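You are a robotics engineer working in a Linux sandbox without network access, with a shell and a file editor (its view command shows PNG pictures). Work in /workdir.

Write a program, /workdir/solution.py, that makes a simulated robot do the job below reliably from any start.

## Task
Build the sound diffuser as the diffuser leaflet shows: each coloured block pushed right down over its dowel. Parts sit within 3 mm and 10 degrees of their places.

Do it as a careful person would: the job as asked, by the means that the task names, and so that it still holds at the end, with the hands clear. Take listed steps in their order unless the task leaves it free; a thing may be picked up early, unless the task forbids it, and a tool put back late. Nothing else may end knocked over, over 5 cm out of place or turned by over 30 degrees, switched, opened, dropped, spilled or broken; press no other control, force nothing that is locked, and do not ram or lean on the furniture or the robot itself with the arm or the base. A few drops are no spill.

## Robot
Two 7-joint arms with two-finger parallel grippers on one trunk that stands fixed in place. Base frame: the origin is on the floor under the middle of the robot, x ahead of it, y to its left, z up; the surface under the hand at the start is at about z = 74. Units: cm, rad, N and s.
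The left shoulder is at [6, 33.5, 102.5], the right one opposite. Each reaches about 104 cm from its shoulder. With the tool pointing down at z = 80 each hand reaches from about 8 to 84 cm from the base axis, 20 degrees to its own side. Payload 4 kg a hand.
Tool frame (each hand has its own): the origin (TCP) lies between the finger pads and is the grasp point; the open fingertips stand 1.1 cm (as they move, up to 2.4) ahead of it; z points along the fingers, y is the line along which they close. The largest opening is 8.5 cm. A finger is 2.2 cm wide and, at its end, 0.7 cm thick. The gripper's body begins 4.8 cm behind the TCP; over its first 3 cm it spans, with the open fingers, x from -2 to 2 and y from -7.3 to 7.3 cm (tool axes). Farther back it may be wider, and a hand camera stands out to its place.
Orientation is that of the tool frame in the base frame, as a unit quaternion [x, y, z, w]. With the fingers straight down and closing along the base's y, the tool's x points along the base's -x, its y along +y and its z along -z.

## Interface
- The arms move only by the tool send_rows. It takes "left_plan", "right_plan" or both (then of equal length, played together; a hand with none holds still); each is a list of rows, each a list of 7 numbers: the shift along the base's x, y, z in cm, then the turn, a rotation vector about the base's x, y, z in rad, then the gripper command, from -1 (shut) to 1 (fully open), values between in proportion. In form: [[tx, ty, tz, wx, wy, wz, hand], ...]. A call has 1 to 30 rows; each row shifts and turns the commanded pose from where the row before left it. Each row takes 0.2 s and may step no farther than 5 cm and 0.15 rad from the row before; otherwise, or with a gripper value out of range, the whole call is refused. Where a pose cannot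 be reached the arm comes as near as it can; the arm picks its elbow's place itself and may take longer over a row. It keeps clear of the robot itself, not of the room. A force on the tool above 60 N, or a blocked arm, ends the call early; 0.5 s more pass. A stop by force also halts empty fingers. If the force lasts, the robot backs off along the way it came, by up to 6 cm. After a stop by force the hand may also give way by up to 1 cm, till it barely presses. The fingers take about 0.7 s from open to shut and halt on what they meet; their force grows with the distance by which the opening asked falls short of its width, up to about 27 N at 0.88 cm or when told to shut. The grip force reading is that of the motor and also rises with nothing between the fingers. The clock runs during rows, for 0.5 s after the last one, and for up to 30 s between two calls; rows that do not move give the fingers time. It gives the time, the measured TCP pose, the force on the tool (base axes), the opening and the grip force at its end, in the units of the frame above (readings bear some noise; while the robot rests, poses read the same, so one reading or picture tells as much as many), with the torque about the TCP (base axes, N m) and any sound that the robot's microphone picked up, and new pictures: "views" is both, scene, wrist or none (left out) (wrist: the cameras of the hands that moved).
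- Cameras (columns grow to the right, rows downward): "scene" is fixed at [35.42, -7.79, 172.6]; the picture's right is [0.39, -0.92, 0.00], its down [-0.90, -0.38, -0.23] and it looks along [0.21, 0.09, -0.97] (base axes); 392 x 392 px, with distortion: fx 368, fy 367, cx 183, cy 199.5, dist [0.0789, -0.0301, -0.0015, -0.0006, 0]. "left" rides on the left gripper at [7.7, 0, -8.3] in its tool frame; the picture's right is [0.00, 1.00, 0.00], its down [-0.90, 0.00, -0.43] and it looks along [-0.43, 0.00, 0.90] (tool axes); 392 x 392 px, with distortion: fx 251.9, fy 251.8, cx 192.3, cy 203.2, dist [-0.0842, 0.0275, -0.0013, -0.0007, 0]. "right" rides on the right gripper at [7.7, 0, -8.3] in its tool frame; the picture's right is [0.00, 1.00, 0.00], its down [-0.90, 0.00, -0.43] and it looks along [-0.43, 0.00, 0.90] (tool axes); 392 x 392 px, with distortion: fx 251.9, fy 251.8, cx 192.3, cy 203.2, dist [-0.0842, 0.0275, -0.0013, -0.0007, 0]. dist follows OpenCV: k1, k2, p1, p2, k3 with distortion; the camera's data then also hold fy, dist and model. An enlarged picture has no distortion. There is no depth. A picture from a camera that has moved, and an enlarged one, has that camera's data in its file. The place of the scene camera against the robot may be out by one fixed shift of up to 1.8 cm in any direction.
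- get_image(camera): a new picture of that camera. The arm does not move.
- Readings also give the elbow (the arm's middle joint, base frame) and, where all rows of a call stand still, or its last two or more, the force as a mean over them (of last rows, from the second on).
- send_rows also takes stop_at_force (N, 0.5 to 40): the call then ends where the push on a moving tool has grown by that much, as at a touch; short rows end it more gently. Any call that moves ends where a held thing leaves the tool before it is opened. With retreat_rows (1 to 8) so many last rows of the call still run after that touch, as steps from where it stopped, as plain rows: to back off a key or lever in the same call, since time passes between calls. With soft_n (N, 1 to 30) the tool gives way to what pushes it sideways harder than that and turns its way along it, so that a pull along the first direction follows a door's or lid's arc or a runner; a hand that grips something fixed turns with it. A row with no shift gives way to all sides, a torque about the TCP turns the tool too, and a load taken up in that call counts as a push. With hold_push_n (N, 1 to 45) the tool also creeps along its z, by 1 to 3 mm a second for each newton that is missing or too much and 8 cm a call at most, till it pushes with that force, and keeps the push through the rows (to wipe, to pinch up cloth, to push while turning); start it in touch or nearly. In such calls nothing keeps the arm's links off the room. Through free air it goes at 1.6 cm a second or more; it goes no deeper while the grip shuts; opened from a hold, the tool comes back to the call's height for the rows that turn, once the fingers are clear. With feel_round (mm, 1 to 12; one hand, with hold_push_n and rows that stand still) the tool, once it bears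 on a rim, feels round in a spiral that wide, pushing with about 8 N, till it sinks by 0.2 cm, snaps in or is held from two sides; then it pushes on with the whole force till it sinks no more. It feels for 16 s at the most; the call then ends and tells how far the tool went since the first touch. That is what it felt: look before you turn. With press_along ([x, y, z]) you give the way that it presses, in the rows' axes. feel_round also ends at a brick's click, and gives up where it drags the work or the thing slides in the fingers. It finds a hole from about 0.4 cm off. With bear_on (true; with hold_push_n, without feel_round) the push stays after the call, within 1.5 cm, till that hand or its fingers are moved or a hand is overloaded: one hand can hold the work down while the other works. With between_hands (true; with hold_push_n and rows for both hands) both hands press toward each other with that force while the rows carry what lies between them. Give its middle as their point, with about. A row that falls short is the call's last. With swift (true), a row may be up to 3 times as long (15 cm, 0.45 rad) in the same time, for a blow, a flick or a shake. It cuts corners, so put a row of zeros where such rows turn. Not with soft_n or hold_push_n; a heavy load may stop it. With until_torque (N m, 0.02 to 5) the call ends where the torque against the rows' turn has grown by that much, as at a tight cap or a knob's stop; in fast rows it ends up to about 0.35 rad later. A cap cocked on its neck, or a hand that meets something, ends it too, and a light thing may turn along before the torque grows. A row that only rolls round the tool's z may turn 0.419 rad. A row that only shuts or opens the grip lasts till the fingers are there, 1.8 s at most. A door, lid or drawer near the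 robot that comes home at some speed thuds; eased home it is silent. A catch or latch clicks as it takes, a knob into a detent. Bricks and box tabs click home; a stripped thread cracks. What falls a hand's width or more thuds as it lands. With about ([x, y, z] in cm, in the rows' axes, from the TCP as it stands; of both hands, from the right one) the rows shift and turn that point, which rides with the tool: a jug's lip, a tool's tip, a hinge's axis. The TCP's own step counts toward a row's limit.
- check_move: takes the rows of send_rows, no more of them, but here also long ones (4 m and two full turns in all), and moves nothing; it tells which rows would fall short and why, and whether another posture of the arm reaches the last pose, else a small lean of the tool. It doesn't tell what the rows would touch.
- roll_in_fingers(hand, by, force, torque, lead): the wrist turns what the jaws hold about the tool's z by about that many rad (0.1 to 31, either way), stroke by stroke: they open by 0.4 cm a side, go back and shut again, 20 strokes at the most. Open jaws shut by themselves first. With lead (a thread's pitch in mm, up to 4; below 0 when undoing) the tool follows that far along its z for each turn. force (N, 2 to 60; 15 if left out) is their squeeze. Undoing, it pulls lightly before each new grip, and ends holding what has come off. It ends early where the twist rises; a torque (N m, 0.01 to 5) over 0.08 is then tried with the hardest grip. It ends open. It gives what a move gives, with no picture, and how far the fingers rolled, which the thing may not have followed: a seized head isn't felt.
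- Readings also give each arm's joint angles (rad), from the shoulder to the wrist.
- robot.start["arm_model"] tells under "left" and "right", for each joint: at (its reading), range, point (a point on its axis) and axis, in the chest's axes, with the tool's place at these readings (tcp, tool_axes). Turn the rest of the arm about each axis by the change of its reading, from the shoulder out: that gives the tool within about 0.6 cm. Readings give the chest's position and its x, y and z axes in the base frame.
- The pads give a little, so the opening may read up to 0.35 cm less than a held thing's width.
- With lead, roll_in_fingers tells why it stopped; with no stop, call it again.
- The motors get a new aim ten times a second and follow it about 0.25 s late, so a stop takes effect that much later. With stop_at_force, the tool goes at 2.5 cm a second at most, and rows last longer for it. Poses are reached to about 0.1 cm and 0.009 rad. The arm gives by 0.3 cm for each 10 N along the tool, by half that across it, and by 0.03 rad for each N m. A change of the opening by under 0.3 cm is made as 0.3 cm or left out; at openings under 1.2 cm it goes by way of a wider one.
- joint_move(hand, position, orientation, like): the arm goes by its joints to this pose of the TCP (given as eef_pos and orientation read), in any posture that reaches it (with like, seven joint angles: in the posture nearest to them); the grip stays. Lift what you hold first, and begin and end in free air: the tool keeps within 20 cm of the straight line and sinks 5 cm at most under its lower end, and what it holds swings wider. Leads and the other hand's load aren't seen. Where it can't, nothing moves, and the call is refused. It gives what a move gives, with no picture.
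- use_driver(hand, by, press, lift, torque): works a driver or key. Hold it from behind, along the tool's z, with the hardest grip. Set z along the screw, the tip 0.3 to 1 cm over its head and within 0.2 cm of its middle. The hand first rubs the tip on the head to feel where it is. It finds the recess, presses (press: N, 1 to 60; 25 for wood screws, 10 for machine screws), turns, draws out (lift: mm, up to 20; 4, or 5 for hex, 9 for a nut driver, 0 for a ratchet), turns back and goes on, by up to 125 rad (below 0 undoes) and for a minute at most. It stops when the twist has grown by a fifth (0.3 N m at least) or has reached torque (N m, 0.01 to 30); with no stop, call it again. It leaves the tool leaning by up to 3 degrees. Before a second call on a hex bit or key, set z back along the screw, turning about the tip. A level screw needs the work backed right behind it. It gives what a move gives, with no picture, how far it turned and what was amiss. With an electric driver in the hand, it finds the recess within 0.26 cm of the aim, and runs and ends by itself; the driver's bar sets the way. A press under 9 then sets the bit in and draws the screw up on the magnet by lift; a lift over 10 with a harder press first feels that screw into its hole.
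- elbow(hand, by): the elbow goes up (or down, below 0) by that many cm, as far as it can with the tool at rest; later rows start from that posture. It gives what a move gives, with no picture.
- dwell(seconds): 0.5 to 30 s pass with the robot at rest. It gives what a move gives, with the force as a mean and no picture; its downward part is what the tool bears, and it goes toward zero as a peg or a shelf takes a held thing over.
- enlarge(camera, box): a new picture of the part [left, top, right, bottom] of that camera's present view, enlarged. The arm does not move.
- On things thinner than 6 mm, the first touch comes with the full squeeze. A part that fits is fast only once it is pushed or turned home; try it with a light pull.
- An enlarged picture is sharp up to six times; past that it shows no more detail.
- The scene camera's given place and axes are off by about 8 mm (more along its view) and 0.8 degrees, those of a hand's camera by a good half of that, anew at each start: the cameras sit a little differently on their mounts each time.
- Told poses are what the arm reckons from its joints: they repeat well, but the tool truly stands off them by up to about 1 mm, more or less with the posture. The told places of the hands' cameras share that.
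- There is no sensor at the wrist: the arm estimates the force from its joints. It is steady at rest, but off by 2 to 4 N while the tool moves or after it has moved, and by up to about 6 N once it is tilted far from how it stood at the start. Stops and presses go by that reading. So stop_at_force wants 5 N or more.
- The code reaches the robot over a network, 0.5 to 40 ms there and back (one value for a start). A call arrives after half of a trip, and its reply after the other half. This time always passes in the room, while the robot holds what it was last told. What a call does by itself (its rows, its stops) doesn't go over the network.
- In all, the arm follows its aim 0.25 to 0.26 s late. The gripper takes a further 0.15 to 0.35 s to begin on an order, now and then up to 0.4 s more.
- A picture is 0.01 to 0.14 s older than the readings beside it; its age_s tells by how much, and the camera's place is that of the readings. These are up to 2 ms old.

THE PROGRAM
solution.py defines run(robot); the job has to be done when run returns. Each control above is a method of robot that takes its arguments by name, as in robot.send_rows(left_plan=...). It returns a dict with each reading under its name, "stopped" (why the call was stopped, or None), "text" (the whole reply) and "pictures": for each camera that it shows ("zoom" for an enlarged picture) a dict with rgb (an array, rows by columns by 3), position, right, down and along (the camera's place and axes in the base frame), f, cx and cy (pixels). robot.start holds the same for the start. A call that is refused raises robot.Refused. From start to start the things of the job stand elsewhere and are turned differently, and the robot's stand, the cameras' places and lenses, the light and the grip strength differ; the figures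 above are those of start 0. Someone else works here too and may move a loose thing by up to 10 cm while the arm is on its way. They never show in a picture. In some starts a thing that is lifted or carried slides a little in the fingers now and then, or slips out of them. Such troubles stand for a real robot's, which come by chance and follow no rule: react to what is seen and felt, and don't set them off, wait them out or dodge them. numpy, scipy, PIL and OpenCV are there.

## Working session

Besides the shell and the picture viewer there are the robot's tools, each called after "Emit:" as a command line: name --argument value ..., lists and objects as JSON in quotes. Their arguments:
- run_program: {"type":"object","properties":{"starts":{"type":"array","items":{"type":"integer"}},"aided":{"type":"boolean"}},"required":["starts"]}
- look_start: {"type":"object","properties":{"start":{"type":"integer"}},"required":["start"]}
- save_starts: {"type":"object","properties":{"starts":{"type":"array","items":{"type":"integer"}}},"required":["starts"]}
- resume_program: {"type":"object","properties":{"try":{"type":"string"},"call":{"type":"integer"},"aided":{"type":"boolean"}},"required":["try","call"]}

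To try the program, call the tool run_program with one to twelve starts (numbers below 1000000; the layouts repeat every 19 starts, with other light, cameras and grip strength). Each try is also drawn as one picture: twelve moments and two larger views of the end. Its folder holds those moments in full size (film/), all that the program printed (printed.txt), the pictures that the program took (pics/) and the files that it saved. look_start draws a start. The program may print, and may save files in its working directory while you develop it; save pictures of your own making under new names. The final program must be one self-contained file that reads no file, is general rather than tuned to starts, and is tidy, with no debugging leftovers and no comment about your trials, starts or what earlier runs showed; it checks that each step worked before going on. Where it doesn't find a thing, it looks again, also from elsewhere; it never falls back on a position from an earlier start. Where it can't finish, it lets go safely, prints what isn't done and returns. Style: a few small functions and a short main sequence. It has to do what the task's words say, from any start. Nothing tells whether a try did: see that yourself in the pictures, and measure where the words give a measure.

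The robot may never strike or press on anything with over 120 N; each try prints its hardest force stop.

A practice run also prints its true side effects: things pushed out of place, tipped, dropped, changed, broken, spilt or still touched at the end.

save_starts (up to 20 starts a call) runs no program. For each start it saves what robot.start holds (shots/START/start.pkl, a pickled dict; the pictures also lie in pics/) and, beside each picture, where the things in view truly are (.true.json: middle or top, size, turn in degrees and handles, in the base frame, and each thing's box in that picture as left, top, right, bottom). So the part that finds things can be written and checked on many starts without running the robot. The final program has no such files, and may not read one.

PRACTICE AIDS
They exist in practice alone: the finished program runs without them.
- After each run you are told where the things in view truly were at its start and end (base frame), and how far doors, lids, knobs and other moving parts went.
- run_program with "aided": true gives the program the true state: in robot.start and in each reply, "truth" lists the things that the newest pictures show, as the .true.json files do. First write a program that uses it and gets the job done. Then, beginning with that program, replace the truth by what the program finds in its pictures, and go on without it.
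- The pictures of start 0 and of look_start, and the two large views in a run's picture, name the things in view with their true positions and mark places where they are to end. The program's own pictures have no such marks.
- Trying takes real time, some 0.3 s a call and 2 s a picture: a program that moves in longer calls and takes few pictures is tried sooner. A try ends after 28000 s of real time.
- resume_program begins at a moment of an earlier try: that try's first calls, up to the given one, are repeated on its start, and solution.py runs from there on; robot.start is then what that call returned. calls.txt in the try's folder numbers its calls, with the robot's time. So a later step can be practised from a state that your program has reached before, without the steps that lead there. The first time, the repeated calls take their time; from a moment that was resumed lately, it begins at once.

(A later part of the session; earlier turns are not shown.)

View /tmp/a.png

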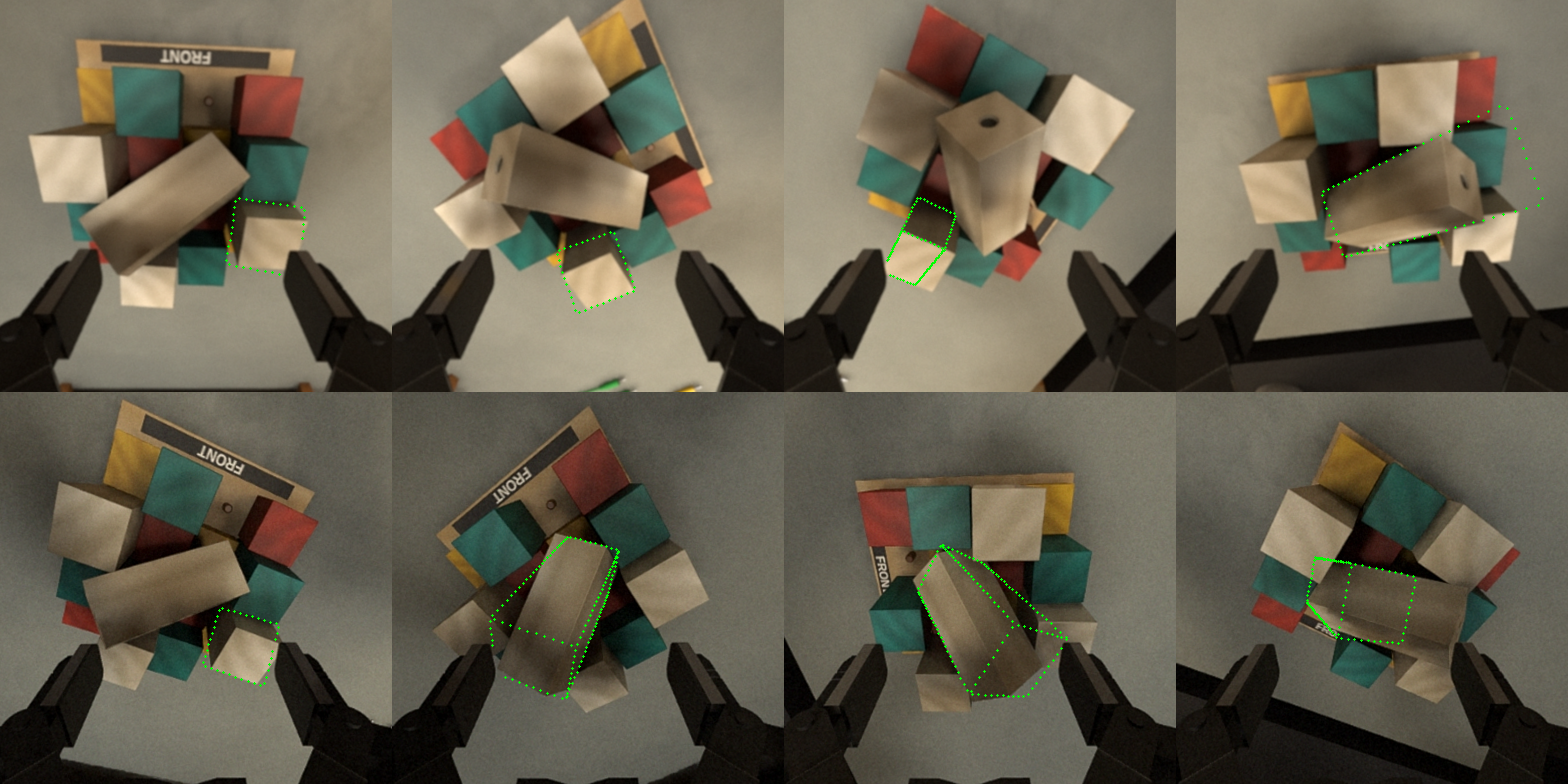

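```bash
cd /workdir && ls -la . src dev && wc -l src/*.py && cat src/a_head.py src/b_vision.py
```

```text
.:
total 92
drwxr-xr-x  8 agent agent  4096 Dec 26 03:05 .
drwxr-xr-x 22 root  root   4096 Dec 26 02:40 ..
drwxr-xr-x  2 agent agent  4096 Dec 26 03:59 dev
-rw-r--r--  1 agent agent   500 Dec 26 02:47 mont.py
drwxr-xr-x  2 agent agent  4096 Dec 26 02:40 pics
drwxr-xr-x 14 agent agent  4096 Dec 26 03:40 runs
drwxr-xr-x 21 agent agent  4096 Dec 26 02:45 shots
-rw-r--r--  1 agent agent 53403 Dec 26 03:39 solution.py
drwxr-xr-x  2 agent agent  4096 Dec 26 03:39 src
drwxr-xr-x  3 agent agent  4096 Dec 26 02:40 start0

dev:
total 68
drwxr-xr-x 2 agent agent 4096 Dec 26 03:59 .
drwxr-xr-x 8 agent agent 4096 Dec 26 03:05 ..
-rw-r--r-- 1 agent agent 1646 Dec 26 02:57 base.py
-rwxr-xr-x 1 agent agent   99 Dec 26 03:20 build.sh
-rw-r--r-- 1 agent agent 2289 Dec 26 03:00 col.py
-rw-r--r-- 1 agent agent 1939 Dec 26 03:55 col2.py
-rw-r--r-- 1 agent agent 3990 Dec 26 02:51 geo.py
-rw-r--r-- 1 agent agent 2070 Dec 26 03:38 lib.py
-rw-r--r-- 1 agent agent 1736 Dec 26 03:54 replay.py
-rw-r--r-- 1 agent agent  526 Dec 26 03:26 t1.py
-rw-r--r-- 1 agent agent 1245 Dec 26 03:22 t2.py
-rw-r--r-- 1 agent agent 1151 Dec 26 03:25 t3.py
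-rw-r--r-- 1 agent agent  294 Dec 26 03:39 t4.py
-rw-r--r-- 1 agent agent  860 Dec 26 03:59 t5.py
-rw-r--r-- 1 agent agent  423 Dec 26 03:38 v1.py
-rw-r--r-- 1 agent agent  405 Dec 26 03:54 v2.py
-rw-r--r-- 1 agent agent 2450 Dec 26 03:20 wrap.py

src:
total 72
drwxr-xr-x 2 agent agent  4096 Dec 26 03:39 .
drwxr-xr-x 8 agent agent  4096 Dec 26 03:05 ..
-rw-r--r-- 1 agent agent  5147 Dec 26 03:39 a_head.py
-rw-r--r-- 1 agent agent 12558 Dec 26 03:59 b_vision.py
-rw-r--r-- 1 agent agent  9469 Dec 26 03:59 c_things.py
-rw-r--r-- 1 agent agent  8050 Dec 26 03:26 d_arm.py
-rw-r--r-- 1 agent agent 17143 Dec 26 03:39 e_job.py
  140 src/a_head.py
  234 src/b_vision.py
  168 src/c_things.py
  145 src/d_arm.py
  363 src/e_job.py
 1050 total
"""Build the sound diffuser that the leaflet shows.

The scene camera reads the leaflet's plan and finds the parts. Each hand camera is calibrated
on the backboard and then guides its hand. The blocks go on in the leaflet's order, lowest first.
Units are cm, rad and N; poses are 4 x 4 matrices in the base frame.
"""
import copy
import itertools
from collections import namedtuple

import cv2
import numpy as np
from scipy.optimize import least_squares, linear_sum_assignment
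from scipy.spatial.transform import Rotation

TABLE = 74.0
SIDE, BEVEL = 4.0, 0.01                                            # of a block's square
HEIGHT = {"yellow": 2.5, "red": 5.0, "teal": 7.5, "white": 10.0}   # in the leaflet's order
BOARD = np.array([18.0, 19.4, 1.2])     # its frame: on the top face, y away from FRONT
STRIP = np.array([14.05, 1.3, 0.0])     # the dark FRONT label
STRIP_Y, GRID_Y, PITCH = -8.82, 0.7, 4.175
DOWEL_RADIUS, DOWEL_HEIGHT = 0.4, 1.4
CELLS = list(itertools.product(range(4), repeat=2))    # (column from the left, row from FRONT)
PLAN_PITCH, PLAN_Z, LEAFLET_LEAN = 2.27, 88.4, np.radians(62)      # the FROM ABOVE drawing
COLOURS = [*HEIGHT, "wood", "dark"]

UP = np.array([0.0, 0.0, 1.0])
RANDOM = np.random.default_rng(0)
inverse = np.linalg.inv


class Trouble(Exception):
    """A step did not work; the message says what was seen or felt."""


# ---------------------------------------------------------------- geometry

Box = namedtuple("Box", "pose size")


def frame(position=(0, 0, 0), turn=(0, 0, 0)):
    """Pose(s) from position(s) and rotation vector(s)."""
    position, turn = np.broadcast_arrays(np.asarray(position, float), np.asarray(turn, float))
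    pose = np.zeros(position.shape[:-1] + (4, 4))
    pose[..., :3, :3] = Rotation.from_rotvec(turn.reshape(-1, 3).copy()).as_matrix().reshape(pose[..., :3, :3].shape)
    pose[..., :3, 3], pose[..., 3, 3] = position, 1
    return pose


def grid(*axes):
    return np.stack(np.meshgrid(*axes, indexing="ij"), -1).reshape(-1, len(axes))


def level_frames(xs, ys, z, yaws):
    spots = grid(xs, ys, [z], yaws)
    return frame(spots[:, :3], spots[:, 3:] * UP)


def turned(pose, vectors):
    return vectors @ np.swapaxes(pose[..., :3, :3], -1, -2)


def placed(pose, points):
    return turned(pose, points) + pose[..., None, :3, 3]


def nudged(pose, step, axes=np.eye(3)):
    """The pose shifted by step[:3] and turned about its origin by step[3:], along the given axes."""
    moved = frame(turn=step[..., 3:] @ axes.T) @ pose
    moved[..., :3, 3] = pose[..., :3, 3] + step[..., :3] @ axes.T
    return moved


def raised(pose, by):
    return frame(by * UP) @ pose


def at_least(pose, height):
    return raised(pose, max(0.0, height - pose[2, 3]))


def step_between(a, b):
    return np.r_[b[:3, 3] - a[:3, 3], Rotation.from_matrix(b[:3, :3] @ a[:3, :3].T).as_rotvec()]


def distance(a, b):
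    return np.linalg.norm(a[..., :3, 3] - b[..., :3, 3], axis=-1)


def unit(vectors):
    return vectors / np.linalg.norm(vectors, axis=-1, keepdims=True)


def span(low, high):
    return Box(frame(np.add(low, high) / 2), np.abs(np.subtract(high, low)))


def carried(pose, boxes):
    return [Box(pose @ box.pose, box.size) for box in boxes]


def padded(boxes, margin):
    return [Box(box.pose, box.size + 2 * margin) for box in boxes]


def corners(box):
    return placed(box.pose, grid(*[(-0.5, 0.5)] * 3) * box.size)


def gaps(movers, obstacles, most=10.0):
    """The room that some boxes leave to each obstacle, by separating axes; below 0 they overlap."""
    a, b = (np.reshape([box.pose for box in boxes], (-1, 4, 4)) for boxes in (movers, obstacles))
    half_a, half_b = (np.reshape([box.size for box in boxes], (-1, 3)) / 2 for boxes in (movers, obstacles))
    room = np.full((len(a), len(b)), most)
    i, j = np.nonzero(distance(a[:, None], b) - np.linalg.norm(half_a, axis=1)[:, None] - np.linalg.norm(half_b, axis=1) < most)
    turn_a, turn_b = a[i, :3, :3], b[j, :3, :3]
    across = np.cross(turn_a[..., None], turn_b[:, :, None], axis=1).reshape(-1, 3, 9)
    axes = np.concatenate([turn_a, turn_b, across], 2).swapaxes(1, 2)
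    length = np.linalg.norm(axes, axis=2)
    apart = np.abs(axes @ (a[i] - b[j])[:, :3, 3:])[..., 0]
    apart -= (np.abs(axes @ turn_a) * half_a[i, None] + np.abs(axes @ turn_b) * half_b[j, None]).sum(2)
    room[i, j] = np.where(length > 0.05, apart / np.maximum(length, 0.05), -np.inf).max(1)
    return room.min(0, initial=most)


def clear(movers, obstacles, margin):
    return bool((gaps(movers, obstacles, max(margin, 0) + 0.1) > margin).all())


def first_hit(eye, rays, boxes):
    """How many ray lengths from the eye each ray first meets a box."""
    nearest = np.full(rays.shape[:-1], np.inf)
    for box in boxes:
        start = (eye - box.pose[:3, 3]) @ box.pose[:3, :3]
        slope = 1 / (rays @ box.pose[:3, :3] + 1e-12)
        a, b = (-box.size / 2 - start) * slope, (box.size / 2 - start) * slope
        enter, leave = np.minimum(a, b).max(-1), np.maximum(a, b).min(-1)
        nearest = np.where((enter < leave) & (enter > 0), np.minimum(nearest, enter), nearest)
    return nearest


# ---------------------------------------------------------------- pictures

def log_colours(rgb):
    """log(R/G), log(B/G) and log(G) of each pixel."""
    logs = np.log(cv2.blur(rgb.astype(np.float32), (3, 3)) + 2)
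    return np.dstack([logs[..., 0] - logs[..., 1], logs[..., 2] - logs[..., 1], logs[..., 1]])


def table_tint(rgb):
    """The colour that the grey table has in this camera."""
    logs = log_colours(rgb)
    return np.median(logs[(logs[..., 2] > 4) & (np.abs(logs[..., :2]) < 0.3).all(2)], 0)


def colour_maps(rgb, tint):
    """For each of COLOURS, how well each pixel suits it (0 to 1)."""
    red, blue, light = np.moveaxis(log_colours(rgb) - tint, 2, 0)
    warmth = red - blue + 0.18 * light      # shade is warmer than light

    def within(value, low, high, soft):
        return np.clip(np.minimum(value - low, high - value) / soft + 0.5, 0, 1)

    return np.float32([
        within(red, 0.1, 0.32 - 0.16 * blue, 0.1) * within(blue, -9, -0.46, 0.16),
        within(red, 0.42, 9, 0.14) * within(red + 0.5 * blue, 0.33, 9, 0.1),
        within(red, -9, -0.2, 0.14) * within(blue, -0.45, 9, 0.1),
        np.maximum(within(red - blue, 0.07, 9, 0.08), within(light, 0.3, 9, 0.1))
        * within(warmth, 0, 0.39, 0.12) * within(red, -0.05, 9, 0.08) * within(light, -1.5, 9, 0.2),
        within(warmth, 0.26, 9, 0.1) * within(red, 0.06, 0.42, 0.06) * within(blue, -0.65, 0, 0.1) * within(light, -1.3, 9, 0.2),
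        within(red, -0.15, 0.3, 0.1) * within(blue, -0.4, 0.2, 0.1) * within(light, -9, -0.3, 0.2)])


def edge_maps(rgb, bins=8):
    """For each direction, each pixel's distance from the nearest edge that runs that way."""
    smooth = cv2.GaussianBlur(rgb, (0, 0), 0.9)
    gain = 1000 / (cv2.blur(smooth.mean(2), (5, 5))[..., None] + 80)
    du, dv = (cv2.Sobel(smooth, cv2.CV_32F, *order, scale=1 / 8) * gain for order in ((1, 0), (0, 1)))
    edges = cv2.Canny(du.astype(np.int16), dv.astype(np.int16), 15, 22, L2gradient=True) > 0
    way = (np.arctan2(2 * (du * dv).sum(2), (du * du - dv * dv).sum(2)) + np.pi) / (2 * np.pi) * bins
    return np.array([cv2.distanceTransform(np.uint8(~edges | (np.abs((way - k + bins / 2) % bins - bins / 2) > 1)),
                                           cv2.DIST_L2, 3) for k in range(bins)])


class View:
    """An undistorted picture with its camera's pose."""

    def __init__(self, picture, tint, mount=np.eye(4)):
        self.focal = np.array([picture["f"], picture.get("fy", picture["f"])])
        self.middle = np.array([picture["cx"], picture["cy"]])
        self.size = np.array(picture["rgb"].shape[1::-1])
        lens = np.array([[self.focal[0], 0, self.middle[0]], [0, self.focal[1], self.middle[1]], [0, 0, 1]])
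        warp = cv2.initUndistortRectifyMap(lens, np.array(picture.get("dist", [0] * 5), float), None, lens,
                                           tuple(self.size.tolist()), cv2.CV_32F)
        self.rgb = cv2.remap(np.float32(picture["rgb"]), *warp, cv2.INTER_CUBIC, borderMode=cv2.BORDER_REPLICATE).clip(0, 255)
        self.colours, self.edges = colour_maps(self.rgb, tint), edge_maps(self.rgb)
        axes = Rotation.from_matrix(np.c_[picture["right"], picture["down"], picture["along"]])
        self.pose = frame(picture["position"], axes.as_rotvec()) @ mount
        self.depth = np.full(self.size[::-1], np.inf)

    def moved(self, shift):
        other = copy.copy(self)
        other.pose = shift @ self.pose
        return other

    @property
    def eye(self):
        return self.pose[:3, 3]

    def project(self, points):
        local = (points - self.eye) @ self.pose[:3, :3]
        depth = np.maximum(local[..., 2], 0.1)
        return local[..., :2] / depth[..., None] * self.focal + self.middle, depth

    def rays(self, pixels):
        flat = (pixels - self.middle) / self.focal
        return turned(self.pose, np.concatenate([flat, np.ones_like(flat[..., :1])], -1))

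    def hidden_by(self, boxes):
        """The same view, in which whatever lies behind these boxes counts as unseen."""
        other = copy.copy(self)
        coarse = self.size // 3
        pixels = (grid(np.arange(coarse[1]), np.arange(coarse[0]))[:, ::-1] + 0.5) * self.size / coarse - 0.5
        depth = np.float32(first_hit(self.eye, self.rays(pixels), boxes)).reshape(coarse[::-1])
        depth = cv2.resize(depth, tuple(self.size.tolist()), interpolation=cv2.INTER_NEAREST)
        other.depth = np.minimum(self.depth, cv2.erode(depth, np.ones((5, 5))))
        return other

    def locate(self, points):
        """Row, column and depth of each point, and whether the picture shows it."""
        pixels, depth = self.project(points)
        inside = np.clip(pixels, 2, self.size - 3)
        column, row = np.moveaxis(np.rint(inside).astype(int), -1, 0)
        return row, column, depth, (inside == pixels).all(-1) & (depth < self.depth[row, column] + 0.3)

    def colours_at(self, points):
        row, column, _, shown = self.locate(points)
        return self.colours[:, row, column] * shown

    def frame_round(self, points):
        """The square part of the picture that holds these points, for enlarging."""
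        pixels = self.project(points)[0]
        half = min(max(np.ptp(pixels, axis=0).max() * 0.55, 33), self.size.min() / 2)
        middle = np.clip((pixels.min(0) + pixels.max(0)) / 2, half, self.size - half)
        return [int(value) for value in (*(middle - half), *(middle + half))]


# ---------------------------------------------------------------- matching shapes to pictures

# Points on a thing's edges, with the edge's direction, the normals of its two faces and its index
# in COLOURS; then spots on its faces, with their normal and their index in COLOURS.
Shape = namedtuple("Shape", "points ways faces rims spots normals colours")
Match = namedtuple("Match", "pose score seen")


def joined(shapes):
    return Shape(*(np.concatenate(field) for field in zip(*shapes)))


def box_shape(box, colour, spacing):
    points, ways, faces, spots, normals = [], [], [], [], []
    half, axis = box.size / 2, np.eye(3)
    for i, j, k in ((0, 1, 2), (1, 2, 0), (2, 0, 1)):
        count = int(np.ceil(box.size[i] / spacing))
        for a, b in itertools.product((-1, 1), repeat=2):
            for along in (np.arange(count) * 2 + 1 - count) / max(count, 1):
                points.append((along * axis[i] + a * axis[j] + b * axis[k]) * half)
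                ways.append(axis[i])
                faces.append([a * axis[j], b * axis[k]])
            for side in (-1, 1) if half[j] * half[k] else ():
                spots.append((side * axis[i] + 0.55 * (a * axis[j] + b * axis[k])) * half)
                normals.append(side * axis[i])
    points, ways, faces, spots, normals = map(np.array, (points, ways, faces, spots, normals))
    index = COLOURS.index(colour)
    return Shape(placed(box.pose, points), turned(box.pose, ways), turned(box.pose, faces), np.full(len(points), index),
                 placed(box.pose, spots), turned(box.pose, normals), np.full(len(spots), index))


def score_poses(view, shape, poses, slack):
    """For each pose: how well the picture bears it out (0 to 1) and what share of its outline is in view.

    Edges may be off by slack (cm), and by a pixel in any case.
    """
    scores, shares = [], []
    for batch in np.array_split(poses, 1 + len(poses) * len(shape.points) // 150000):
        eye = placed(inverse(batch), view.eye[None])
        facing = np.einsum("nfk,pnk->pnf", shape.faces, eye - shape.points) > 0
        points = placed(batch, shape.points)
        row, column, depth, shown = view.locate(points)
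        shown &= facing.any(2)
        way = view.project(points + 0.05 * turned(batch, shape.ways))[0] - view.project(points)[0]
        bins = np.rint(np.arctan2(way[..., 1], way[..., 0]) / np.pi * len(view.edges)).astype(int) % len(view.edges)
        found = np.exp(-0.5 * (view.edges[bins, row, column] / (1.5 + slack * view.focal[0] / depth)) ** 2)
        sight = unit(eye - shape.points)
        outward = np.cross(shape.ways, sight)
        outward *= np.sign((outward * shape.faces.sum(1)).sum(2, keepdims=True))
        outward = turned(batch, outward) * (slack + 3 * depth / view.focal[0])[..., None]
        inside, outside = (view.colours[(shape.rims, *view.locate(points + side * outward)[:2])] for side in (-1, 1))
        found *= np.where(facing.all(2), 1, (0.5 + 0.5 * inside) * (1 - 0.5 * outside))
        weight = shown * (np.linalg.norm(way, axis=-1) * depth / (0.05 * view.focal[0])).clip(0, 1)
        weight *= np.where(facing.all(2), 0.5, 1)
        outline = (found * weight).sum(1) / (weight.sum(1) + 0.5)
        shares.append(shown.sum(1) / np.maximum(facing.any(2).sum(1), 1))

        sight = eye - shape.spots
        row, column, _, shown = view.locate(placed(batch, shape.spots))
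        weight = shown * ((shape.normals * sight).sum(2) / np.linalg.norm(sight, axis=2)).clip(0, 1)
        colour = (view.colours[shape.colours, row, column] * weight).sum(1) / (weight.sum(1) + 0.01)
        scores.append(outline * (0.2 + 0.8 * colour))
    return np.concatenate(scores), np.concatenate(shares)


def search(view, shape, seeds, spread, count=1, axes=np.eye(3), slack=0.6):
    """The best few distinct poses near the seeds; spread is how far off a seed may be."""
    def merit(poses, slack):
        score, seen = score_poses(view, shape, poses, slack)
        return score * np.minimum(1, seen + 0.4)

    merits, best = merit(seeds, slack), []
    while len(best) < count and merits.max() > 0.15:
        best.append(seeds[merits.argmax()])
        merits[(distance(seeds, best[-1]) < 3) & (np.abs(seeds[:, :3, 2] @ best[-1][:3, 2]) > 0.85)] = 0
    best = np.array(best or [seeds[0]])
    for scale in (1, 0.7, 0.4, 0.25, 0.12):
        steps = RANDOM.normal(size=(len(best), 100, 6)) * spread * scale
        steps[:, 0] = 0
        trials = nudged(best[:, None], steps, axes)
        merits = merit(trials.reshape(-1, 4, 4), slack * scale * 0.6).reshape(len(best), -1)
        best = trials[np.arange(len(best)), merits.argmax(1)]
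    return best


def nearest_edges(view, pixels, across, reach):
    """How far each pixel is from the best edge across it, and that edge's weight."""
    offsets = np.arange(-reach - 1, reach + 1.01, 0.5)
    along = across[:, ::-1] * [1, -1]
    lines = np.float32(pixels[:, None] + offsets[:, None] * across[:, None])
    profile = sum(cv2.remap(view.rgb, lines + np.float32(side * along[:, None]), None, cv2.INTER_CUBIC)
                  for side in (-1, 0, 1)) / 3
    slope = np.linalg.norm(profile[:, 2:] - profile[:, :-2], axis=2) / (profile.mean((1, 2))[:, None] + 40)
    peaks = (slope[:, 1:-1] >= slope[:, :-2]) & (slope[:, 1:-1] > slope[:, 2:])
    merit = peaks * np.sqrt(slope[:, 1:-1]) * np.exp(-(offsets[2:-2] / reach) ** 2)
    index = merit.argmax(1)
    before, peak, after = (slope[np.arange(len(index)), index + k] for k in range(3))
    offset = offsets[index + 2] + 0.25 * (before - after) / np.minimum(before - 2 * peak + after, -1e-6)
    return offset.clip(-reach, reach), peaks.any(1) * (peak / 0.05 - 0.3).clip(0, 1)


def refine(view, shape, start, leeway, axes=np.eye(3), reach=3):
    """Fit a pose to the picture's edges to a fraction of a pixel, staying about within leeway of start."""
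    step = np.zeros(6)
    for width in (reach, reach, 2.5, 2, 1.5, 1.5):
        pose = nudged(start, step, axes)
        points = placed(pose, shape.points)
        facing = ((turned(pose, shape.faces) * (view.eye - points)[:, None]).sum(2) > 0).any(1)
        use = facing & view.locate(points)[3]
        if use.sum() < 6:
            break
        pixels = view.project(points[use])[0]
        way = view.project(points[use] + 0.05 * turned(pose, shape.ways[use]))[0] - pixels
        across = unit(way[:, ::-1] * [1, -1])
        offset, weight = nearest_edges(view, pixels, across, width)
        moved = placed(nudged(start, step + 1e-4 * np.eye(6), axes), shape.points[use])
        slopes = ((view.project(moved)[0] - pixels) * across).sum(2).T / 1e-4
        change = np.zeros(6)
        for _ in range(4):
            trust = weight / (1 + ((offset - slopes @ change) / (0.3 * width)) ** 2) ** 2
            change = np.linalg.solve(slopes.T * trust @ slopes + np.diag(leeway ** -2.0),
                                     slopes.T * trust @ offset - step / leeway ** 2)
        step += change
    pose = nudged(start, step, axes)
    score, seen = score_poses(view, shape, pose[None], 0.03)
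    return Match(pose, score[0], seen[0])
```

```bash
cd /workdir && cat src/c_things.py src/d_arm.py
```

```text
# ---------------------------------------------------------------- the things on the table

SLIDING = np.array([0.5, 0.5, 0, 0, 0, 0.1])                   # how far off a seed on the table may be
TUMBLING = np.array([0.5, 0.5, 0.5, 0.12, 0.12, 0.12])        # and one in any other pose
RESTING = np.array([1, 1, 0.03, 0.002, 0.002, 0.3])            # leeway of a thing on a level face
LOOSE = np.array([1, 1, 1, 0.3, 0.3, 0.3])


class Block:
    """A block; the z axis of its pose runs from the end with the hole to the top."""

    def __init__(self, colour, pose):
        self.colour, self.pose = colour, pose
        self.size = np.array([SIDE, SIDE, HEIGHT[colour]])

    def match_near(self, view, spread=SLIDING, leeway=RESTING, axes=np.eye(3)):
        seeds = nudged(self.pose, np.r_[np.zeros((1, 6)), RANDOM.normal(size=(300, 6))] * spread, axes)
        rough = search(view, ROUGH[self.colour], seeds, spread / 2, axes=axes, slack=0.3)[0]
        still, shifted = (refine(view, FINE[self.colour], pose, leeway, axes, reach=4) for pose in (self.pose, rough))
        return shifted if shifted.score > still.score + 0.08 else still


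ROUGH = {colour: box_shape(Block(colour, np.eye(4)), colour, 1.4) for colour in HEIGHT}
FINE = {colour: box_shape(padded([Block(colour, np.eye(4))], -BEVEL)[0], colour, 0.4) for colour in HEIGHT}


def cell_frame(cell, height=0.0):
    return frame([(cell[0] - 1.5) * PITCH, (cell[1] - 1.5) * PITCH + GRID_Y, height])


def dowel_shape(cell, eye):
    """The outline that a dowel has from the eye, all in the board's frame."""
    foot = cell_frame(cell)[:3, 3]
    towards = np.arctan2(*(eye - foot)[1::-1])
    angles = towards + np.array([-1.57, -1.57, 1.57, 1.57, -0.6, 0, 0.6, 2.54, 3.14, 3.74])
    outward = np.c_[np.cos(angles), np.sin(angles), 0 * angles]
    points = foot + outward * DOWEL_RADIUS + np.outer([0.3, 0.6, 0.3, 0.6, 0, 0, 0, 1, 1, 1], UP) * DOWEL_HEIGHT
    points[7:] -= 0.08 * outward[7:]
    ways = np.r_[[UP] * 4, np.cross(UP, outward[4:])]
    return Shape(points, ways, np.tile(UP, (10, 2, 1)), np.zeros(10, int), np.zeros((0, 3)), np.zeros((0, 3)), np.zeros(0, int))


class Board:
    """The backboard with the blocks that sit on it."""
    PLATE = Box(frame(-BOARD[2] / 2 * UP), BOARD)
    BARE = np.c_[grid([-8, -4.2, 0, 4.2, 8], [-7.5, -3.5, 0.7, 4.9, 9]), np.zeros(25)]      # spots between the dowels

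    def __init__(self):
        self.pose = None
        self.seated = {}        # cell: its block, in the board's frame

    def boxes(self):
        dowels = [Box(cell_frame(cell, DOWEL_HEIGHT / 2), np.array([2 * DOWEL_RADIUS] * 2 + [DOWEL_HEIGHT]))
                  for cell in CELLS if cell not in self.seated]
        return carried(self.pose, [self.PLATE, *self.seated.values(), *dowels])

    def shape(self, view, pose, spacing):
        """What the view shows of the board if it lies about at this pose."""
        eye = placed(inverse(pose), view.eye[None])[0]
        plate = box_shape(self.PLATE, "wood", spacing)
        parts = [plate._replace(spots=self.BARE, normals=np.tile(UP, (25, 1)), colours=np.full(25, plate.colours[0])),
                 box_shape(Box(frame([0, STRIP_Y, 0]), STRIP), "dark", spacing)]
        parts += [box_shape(block, block.colour, spacing * 1.5) for block in self.seated.values()]
        parts += [dowel_shape(cell, eye) for cell in CELLS if cell not in self.seated and spacing < 1]
        shape = joined(parts)
        edge, spot = (first_hit(eye, points - eye, self.seated.values()) > 0.995 for points in (shape.points, shape.spots))
        edge &= shape.points[:, 2] > -0.01
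        return Shape(*(field[edge] for field in shape[:4]), *(field[spot] for field in shape[4:]))

    def match_near(self, view, guess, off=1.0, leeway=RESTING):
        """Fit the board to a view, from a pose that is good to about off (cm)."""
        spread = np.array([0.5, 0.5, 0.3 * leeway[2], 0, 0, 0.03]) * off
        seeds = nudged(guess, np.r_[np.zeros((1, 6)), RANDOM.normal(size=(300, 6))] * spread)
        rough = search(view, self.shape(view, guess, 0.99), seeds, spread / 2, slack=0.3 * off)[0]
        return refine(view, self.shape(view, rough, 0.4), rough, leeway)

    def candidates(self, view):
        """Rough poses of the board in a view of the whole table, the likeliest first."""
        middles = level_frames(np.arange(28, 88, 1.5), np.arange(-40, 40, 1.5), TABLE + BOARD[2], [0])
        if self.seated:
            middles = middles[distance(middles, self.pose) < 13]
        else:
            probes = np.c_[grid(*[np.linspace(-7, 7, 7)] * 2), np.zeros(49)]
            woody = view.colours_at(placed(middles, probes))[COLOURS.index("wood")].mean(1)
            middles = middles[np.argsort(-woody)[:200]]
        matches = []
        for quarter in range(4):
            yaws = np.radians(90 * quarter + np.arange(-42, 45, 6))
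            seeds = (middles[:, None] @ frame(turn=np.outer(yaws, UP))).reshape(-1, 4, 4)
            shape = self.shape(view, middles[len(middles) // 2] @ frame(turn=yaws[7] * UP), 2.5)
            for rough in search(view, shape, seeds, SLIDING * [1, 1, 0, 0, 0, 0.4], count=2, slack=0.8):
                matches.append(self.match_near(view, rough))
        return [match.pose for match in sorted(matches, key=lambda match: -match.score * min(1, match.seen + 0.4))]


def coloured_middles(view, colour, heights, known):
    """Places at these heights where a block would cover a patch of its colour that no known block explains."""
    middles = grid(np.arange(25, 92, 1.1), np.arange(-50, 50, 1.1), heights)
    cover = view.colours_at(middles[:, None] + np.r_[np.eye(3), -np.eye(3)] * 1.1)[COLOURS.index(colour)].mean(1)
    middles, cover = middles[cover > 0.45], cover[cover > 0.45]
    cover[first_hit(view.eye, middles - view.eye, known) < np.inf] = 0
    order = np.argsort(-cover * RANDOM.uniform(0.9, 1, len(cover)))
    return frame(middles[order[cover[order] > 0]])


def attitudes(leans, rolls):
    """Turns of a block: its axis leaning by these angles in all directions, rolled by these angles."""
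    return np.array([frame(turn=yaw * UP) @ frame(turn=[0, lean, 0]) @ frame(turn=roll * UP)
                     for lean in leans for roll in rolls
                     for yaw in np.linspace(0, 2 * np.pi, 1 + int(21 * np.sin(lean)), endpoint=False)])


def block_matches(view, colour, known, tumbled):
    """Matches for blocks of a colour that stand or lie on the table, or that have tumbled into any pose."""
    quarter = np.radians(np.arange(0, 90, 15))
    kinds = [([TABLE + HEIGHT[colour] / 2], attitudes([0], quarter), SLIDING, RESTING, 600),
             ([TABLE + SIDE / 2], attitudes([np.pi / 2], [0]), SLIDING, RESTING, 600)]
    if tumbled:
        kinds.append((np.arange(76, 91, 1.2), attitudes(np.radians([0, 18, 36, 54, 72, 90]), quarter[::2]), TUMBLING, LOOSE, 160))
    matches = []
    for heights, turns, spread, leeway, most in kinds:
        seeds = (coloured_middles(view, colour, heights, known)[:most, None] @ turns).reshape(-1, 4, 4)
        for pose in search(view, ROUGH[colour], seeds, spread, count=12) if len(seeds) else ():
            match = refine(view, FINE[colour], pose, leeway, reach=4)
            matches.append(match._replace(score=match.score - 0.08 * (leeway is LOOSE)))
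    return sorted(matches, key=lambda match: -match.score * min(1, match.seen + 0.4))


def plan_spots():
    """Spots in the leaflet's drawing: nine in each cell, and some on the FRONT label."""
    cells = (np.array(CELLS)[:, None] - 1.5 + grid(*[(-0.3, 0, 0.3)] * 2)).reshape(-1, 2)
    label = grid(np.linspace(-1.5, 1.5, 7), [(STRIP_Y - GRID_Y) / PITCH])
    return np.pad(np.r_[cells, label] * PLAN_PITCH, ((0, 0), (0, 1)))


def read_plan(view, near=None):
    """The pose of the leaflet's FROM ABOVE drawing, its colour for each cell, and how sure that is."""
    lean = frame(turn=-np.pi / 2 * UP) @ frame(turn=[LEAFLET_LEAN, 0, 0])
    spots = plan_spots()

    def read(poses):
        found = view.colours_at(placed(poses, spots))
        cells = found[:4, :, :144].reshape(4, len(poses), 16, 9).mean(3)
        fours = np.sort(cells, 2)[..., -4:].mean((0, 2))
        return cells, fours + 0.1 * found[COLOURS.index("dark"), :, 144:].mean(1)

    if near is None:
        poses = level_frames(np.arange(60, 110, 0.8), np.arange(-45, 35, 0.8), PLAN_Z, [0]) @ lean
        poses = poses[view.colours_at(placed(poses, spots[4:144:9]))[:3].max(2).min(0) > 0.5]
        poses = np.concatenate([nudged(poses, np.r_[np.zeros(5), yaw]) for yaw in np.radians(np.arange(-24, 25, 8))])
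        if not len(poses):
            return None, {}, 0.0
        near = poses[read(poses)[1].argmax()]
    for scale in (1, 0.6, 0.3, 0.2):
        steps = RANDOM.normal(size=(300, 6)) * SLIDING * scale
        near = nudged(near, steps[np.argsort(-read(nudged(near, steps))[1])[:8]].mean(0))
    cells = read(near[None])[0][:, 0]
    plan = {cell: COLOURS[index] for cell, index in zip(CELLS, cells.argmax(0))}
    even = all(list(plan.values()).count(colour) == 4 for colour in HEIGHT)
    return near, plan, even * np.diff(np.sort(cells, 0)[-2:], axis=0).min()


def stand_boxes(drawing):
    """The leaflet and its stand, from the pose of its drawing."""
    level = drawing @ frame(turn=[-LEAFLET_LEAN, 0, 0])
    return carried(drawing, [span([-34.5, -7.5, -3], [9.5, 24.5, 0.2])]) + \
        carried(level, [span([-35.5, -4.4, TABLE - PLAN_Z], [10.5, 16, -6.5])])


# ---------------------------------------------------------------- the arms

SHOULDER = np.array([6, 33.5, 102.5])
UPPER_ARM, FOREARM, WRIST, ELBOW_OUT = 42.1, 31.4, 30.95, np.radians(33)
WIDE, OPEN, SHUT = 8.5, 5.15, 0.0               # openings: to look, to go round a block, to hold it
FINGERTIP = 2.25                                # ahead of the TCP while a block is held
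TRAVEL_Z = 90.0                                 # an empty hand clears all blocks at this height


def tool_frame(position, heading, tilt=0.0):
    """Fingers down, leaning by tilt towards the heading, which is the way the hand camera looks."""
    return frame(position, heading * UP) @ frame(turn=[0, np.pi - tilt, 0])


def hand_boxes(opening):
    """Fingers, palm, wrist, camera and wrist housing, in the tool frame."""
    tip, half = np.interp(opening, [SIDE, 5.4, WIDE], [FINGERTIP, 2.0, 1.1]), max(opening, SIDE) / 2
    links = ((1.1, 0.8, 0, 1), (1.1, 1.5, 1, 3.8), (2, 3.1, 3.8, 9))
    fingers = [span([-width, side * half, tip - start], [width, side * (half + thickness), tip - end])
               for side in (-1, 1) for width, thickness, start, end in links]
    return fingers + [span([-2, -6.6, -10], [2, 6.6, -4.8]), span([-5.5, -4.5, -35], [4.5, 4.5, -7]),
                      span([4, -1.7, -12], [10.5, 1.7, -7.3]), span([3.5, -5.3, -17], [8.5, 5.3, -13.5])]


class Hand:
    """One arm with its gripper and camera."""

    def __init__(self, robot, side):
        self.robot, self.side, self.sign = robot, side, 1 if side == "left" else -1
        self.shoulder = SHOULDER * [1, self.sign, 1]
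        self.home = tool_frame([36, self.sign * 42, 103], self.sign * 0.9)
        self.tint = table_tint(robot.start["pictures"][side]["rgb"])
        self.mount, self.calibrated = np.eye(4), False      # the camera's true pose in its told one
        self.opening, self.load = WIDE, None                # the load is a block in the tool frame
        self.note(robot.start)
        self.aim = self.pose

    def note(self, reply):
        turn = Rotation.from_quat(reply[f"{self.side}_orientation"]).as_rotvec()
        self.pose = frame(reply[f"{self.side}_eef_pos"], turn)
        self.gripping = abs(reply[f"{self.side}_opening"] - SIDE) < 0.4 and reply[f"{self.side}_grasp_force"] > 8

    def boxes(self):
        return hand_boxes(self.opening) + ([self.load] if self.load else [])

    def strain(self, poses):
        """How awkward each pose is for the arm; infinite where it is out of reach."""
        line = poses[..., :3, 3] - WRIST * poses[..., :3, 2] - self.shoulder
        length, way = np.linalg.norm(line, axis=-1, keepdims=True), unit(line)
        sideways = unit(np.cross(UP, way))
        out = np.cos(ELBOW_OUT) * np.cross(way, sideways) + self.sign * np.sin(ELBOW_OUT) * sideways
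        along = (UPPER_ARM ** 2 - FOREARM ** 2 + length ** 2) / (2 * length)
        forearm = unit(line - along * way - np.sqrt(np.maximum(UPPER_ARM ** 2 - along ** 2, 0)) * out)
        x, y, z = np.moveaxis(np.einsum("...k,...kj->...j", forearm, poses[..., :3, :3]), -1, 0)
        length, bend, roll = length[..., 0], np.arccos(z.clip(-1, 1)), np.arctan2(-self.sign * y, -x) % (2 * np.pi)
        reached = (30 < length) & (length < 71.8) & (0.4 < bend) & (bend < 1.95) & (0.2 < roll) & (roll < 4.6)
        return np.where(reached, (np.maximum(length - 66, 0) / 5) ** 2 + ((roll - 1.2) / 2) ** 2, np.inf)

    def between(self, start, goal, pace):
        """Poses on the straight way to the goal, turning the way round that the wrist allows."""
        headings = self.sign * ((self.sign * np.arctan2(-np.r_[start[0, 1], goal[0, 1]], np.r_[start[1, 1], goal[1, 1]])
                                 + 1.3) % (2 * np.pi) - 1.3)
        first, last = frame(turn=np.outer(-headings, UP)) @ [start, goal]
        lean, swing = step_between(first, last)[3:], headings[1] - headings[0]
        count = int(max(distance(start, goal), 32 * np.hypot(swing, np.linalg.norm(lean))) / pace) + 1
        share = np.arange(1, count + 1)[:, None] / count
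        poses = frame(turn=(headings[0] + share * swing) * UP) @ frame(turn=share * lean) @ first
        poses[:, :3, 3] = start[:3, 3] + share * (goal - start)[:3, 3]
        return poses

    def rows(self, poses):
        grip = float(np.interp(self.opening, [SHUT, 4.3, 5.42, 6.44, WIDE], [-1, 0, 0.27, 0.5, 1]))
        return [[*step_between(a, b).tolist(), grip] for a, b in zip([self.aim, *poses], poses)]

    def can_reach(self, goals):
        poses = np.concatenate([self.between(a, b, 25) for a, b in zip([self.aim, *goals], goals)])
        return "every row is in reach" in self.robot.check_move(**{f"{self.side}_plan": self.rows(poses[:30])})["text"]

    def send(self, poses, **options):
        """Drive through the poses and keep track of the commanded one; gives the last reply."""
        for first in range(0, len(poses), 30):
            part = poses[first:first + 30]
            reply = self.robot.send_rows(**{f"{self.side}_plan": self.rows(part)}, **options)
            self.note(reply)
            self.aim = self.commanded(part, reply["stopped"])
            if self.load and not self.gripping:
                raise Trouble(f"the {self.load.colour} block slipped out of the fingers")
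            if reply["stopped"]:
                break
        return reply

    def commanded(self, poses, stopped):
        if not stopped:
            return nudged(poses[-1], 0.15 * step_between(poses[-1], self.pose))
        if "on the row's line" not in stopped:
            return self.pose
        line = (poses[-1] - self.aim)[:3, 3]
        share = line @ (self.pose - self.aim)[:3, 3] / (line @ line + 1e-9)
        return nudged(self.aim, share * step_between(self.aim, poses[-1]))

    def move(self, goal):
        reply = self.send(self.between(self.aim, goal, 2.5 if self.load else 4.5))
        if reply["stopped"] or distance(self.pose, goal) > 1:
            self.aim = self.pose
            raise Trouble(f"the {self.side} hand did not get where it should: {reply['stopped']}")

    def travel(self, goal, obstacles, floor=TRAVEL_Z):
        """Rise, then go across to the goal or above it, as low as the obstacles allow."""
        for height in np.arange(floor, 116, 1.2):
            start, end = at_least(self.aim, height), at_least(goal, height)
            if all(clear(carried(pose, self.boxes()), obstacles, 0.8) for pose in self.between(start, end, 2.0)[::-1]):
                if distance(start, self.aim) > 0.3:
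                    self.move(start)
                return self.move(end)
        raise Trouble(f"the {self.side} hand has no clear way")

    def lower(self, goal):
        """Go gently to the goal or a first touch; gives how far above the goal that ends."""
        self.send(self.between(self.aim, goal, 0.3), stop_at_force=6)
        return self.pose[2, 3] - goal[2, 3]

    def feel_for_dowel(self):
        self.send([self.aim] * 2, hold_push_n=10, feel_round=4, press_along=[0, 0, -1])

    def set_fingers(self, opening):
        self.opening, self.load = opening, None
        self.send([self.aim] * 5)

    def look(self):
        """A view from the hand camera, with the hand at rest."""
        reply = self.send([self.aim], views="wrist")
        view = View(reply["pictures"][self.side], self.tint, self.mount)
        return view.hidden_by(carried(self.pose, hand_boxes(self.opening)))

    def viewpoint(self, spot, swing, height, obstacles):
        """A pose that shows the spot from that far above, turned outwards by swing; None if there is none."""
        outward = unit((spot - self.shoulder) * [1, 1, 0])
        heading = np.arctan2(outward[1], outward[0]) + self.sign * swing
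        for lean in np.radians([0, 10, 20, 30, 40]):
            pose = frame(spot, lean * np.cross(outward, UP)) @ tool_frame(height / np.cos(lean) * UP, heading)
            if self.strain(pose) < 4 and clear(carried(pose, hand_boxes(WIDE)), obstacles, 2) and self.can_reach([pose]):
                return pose
        return None
```

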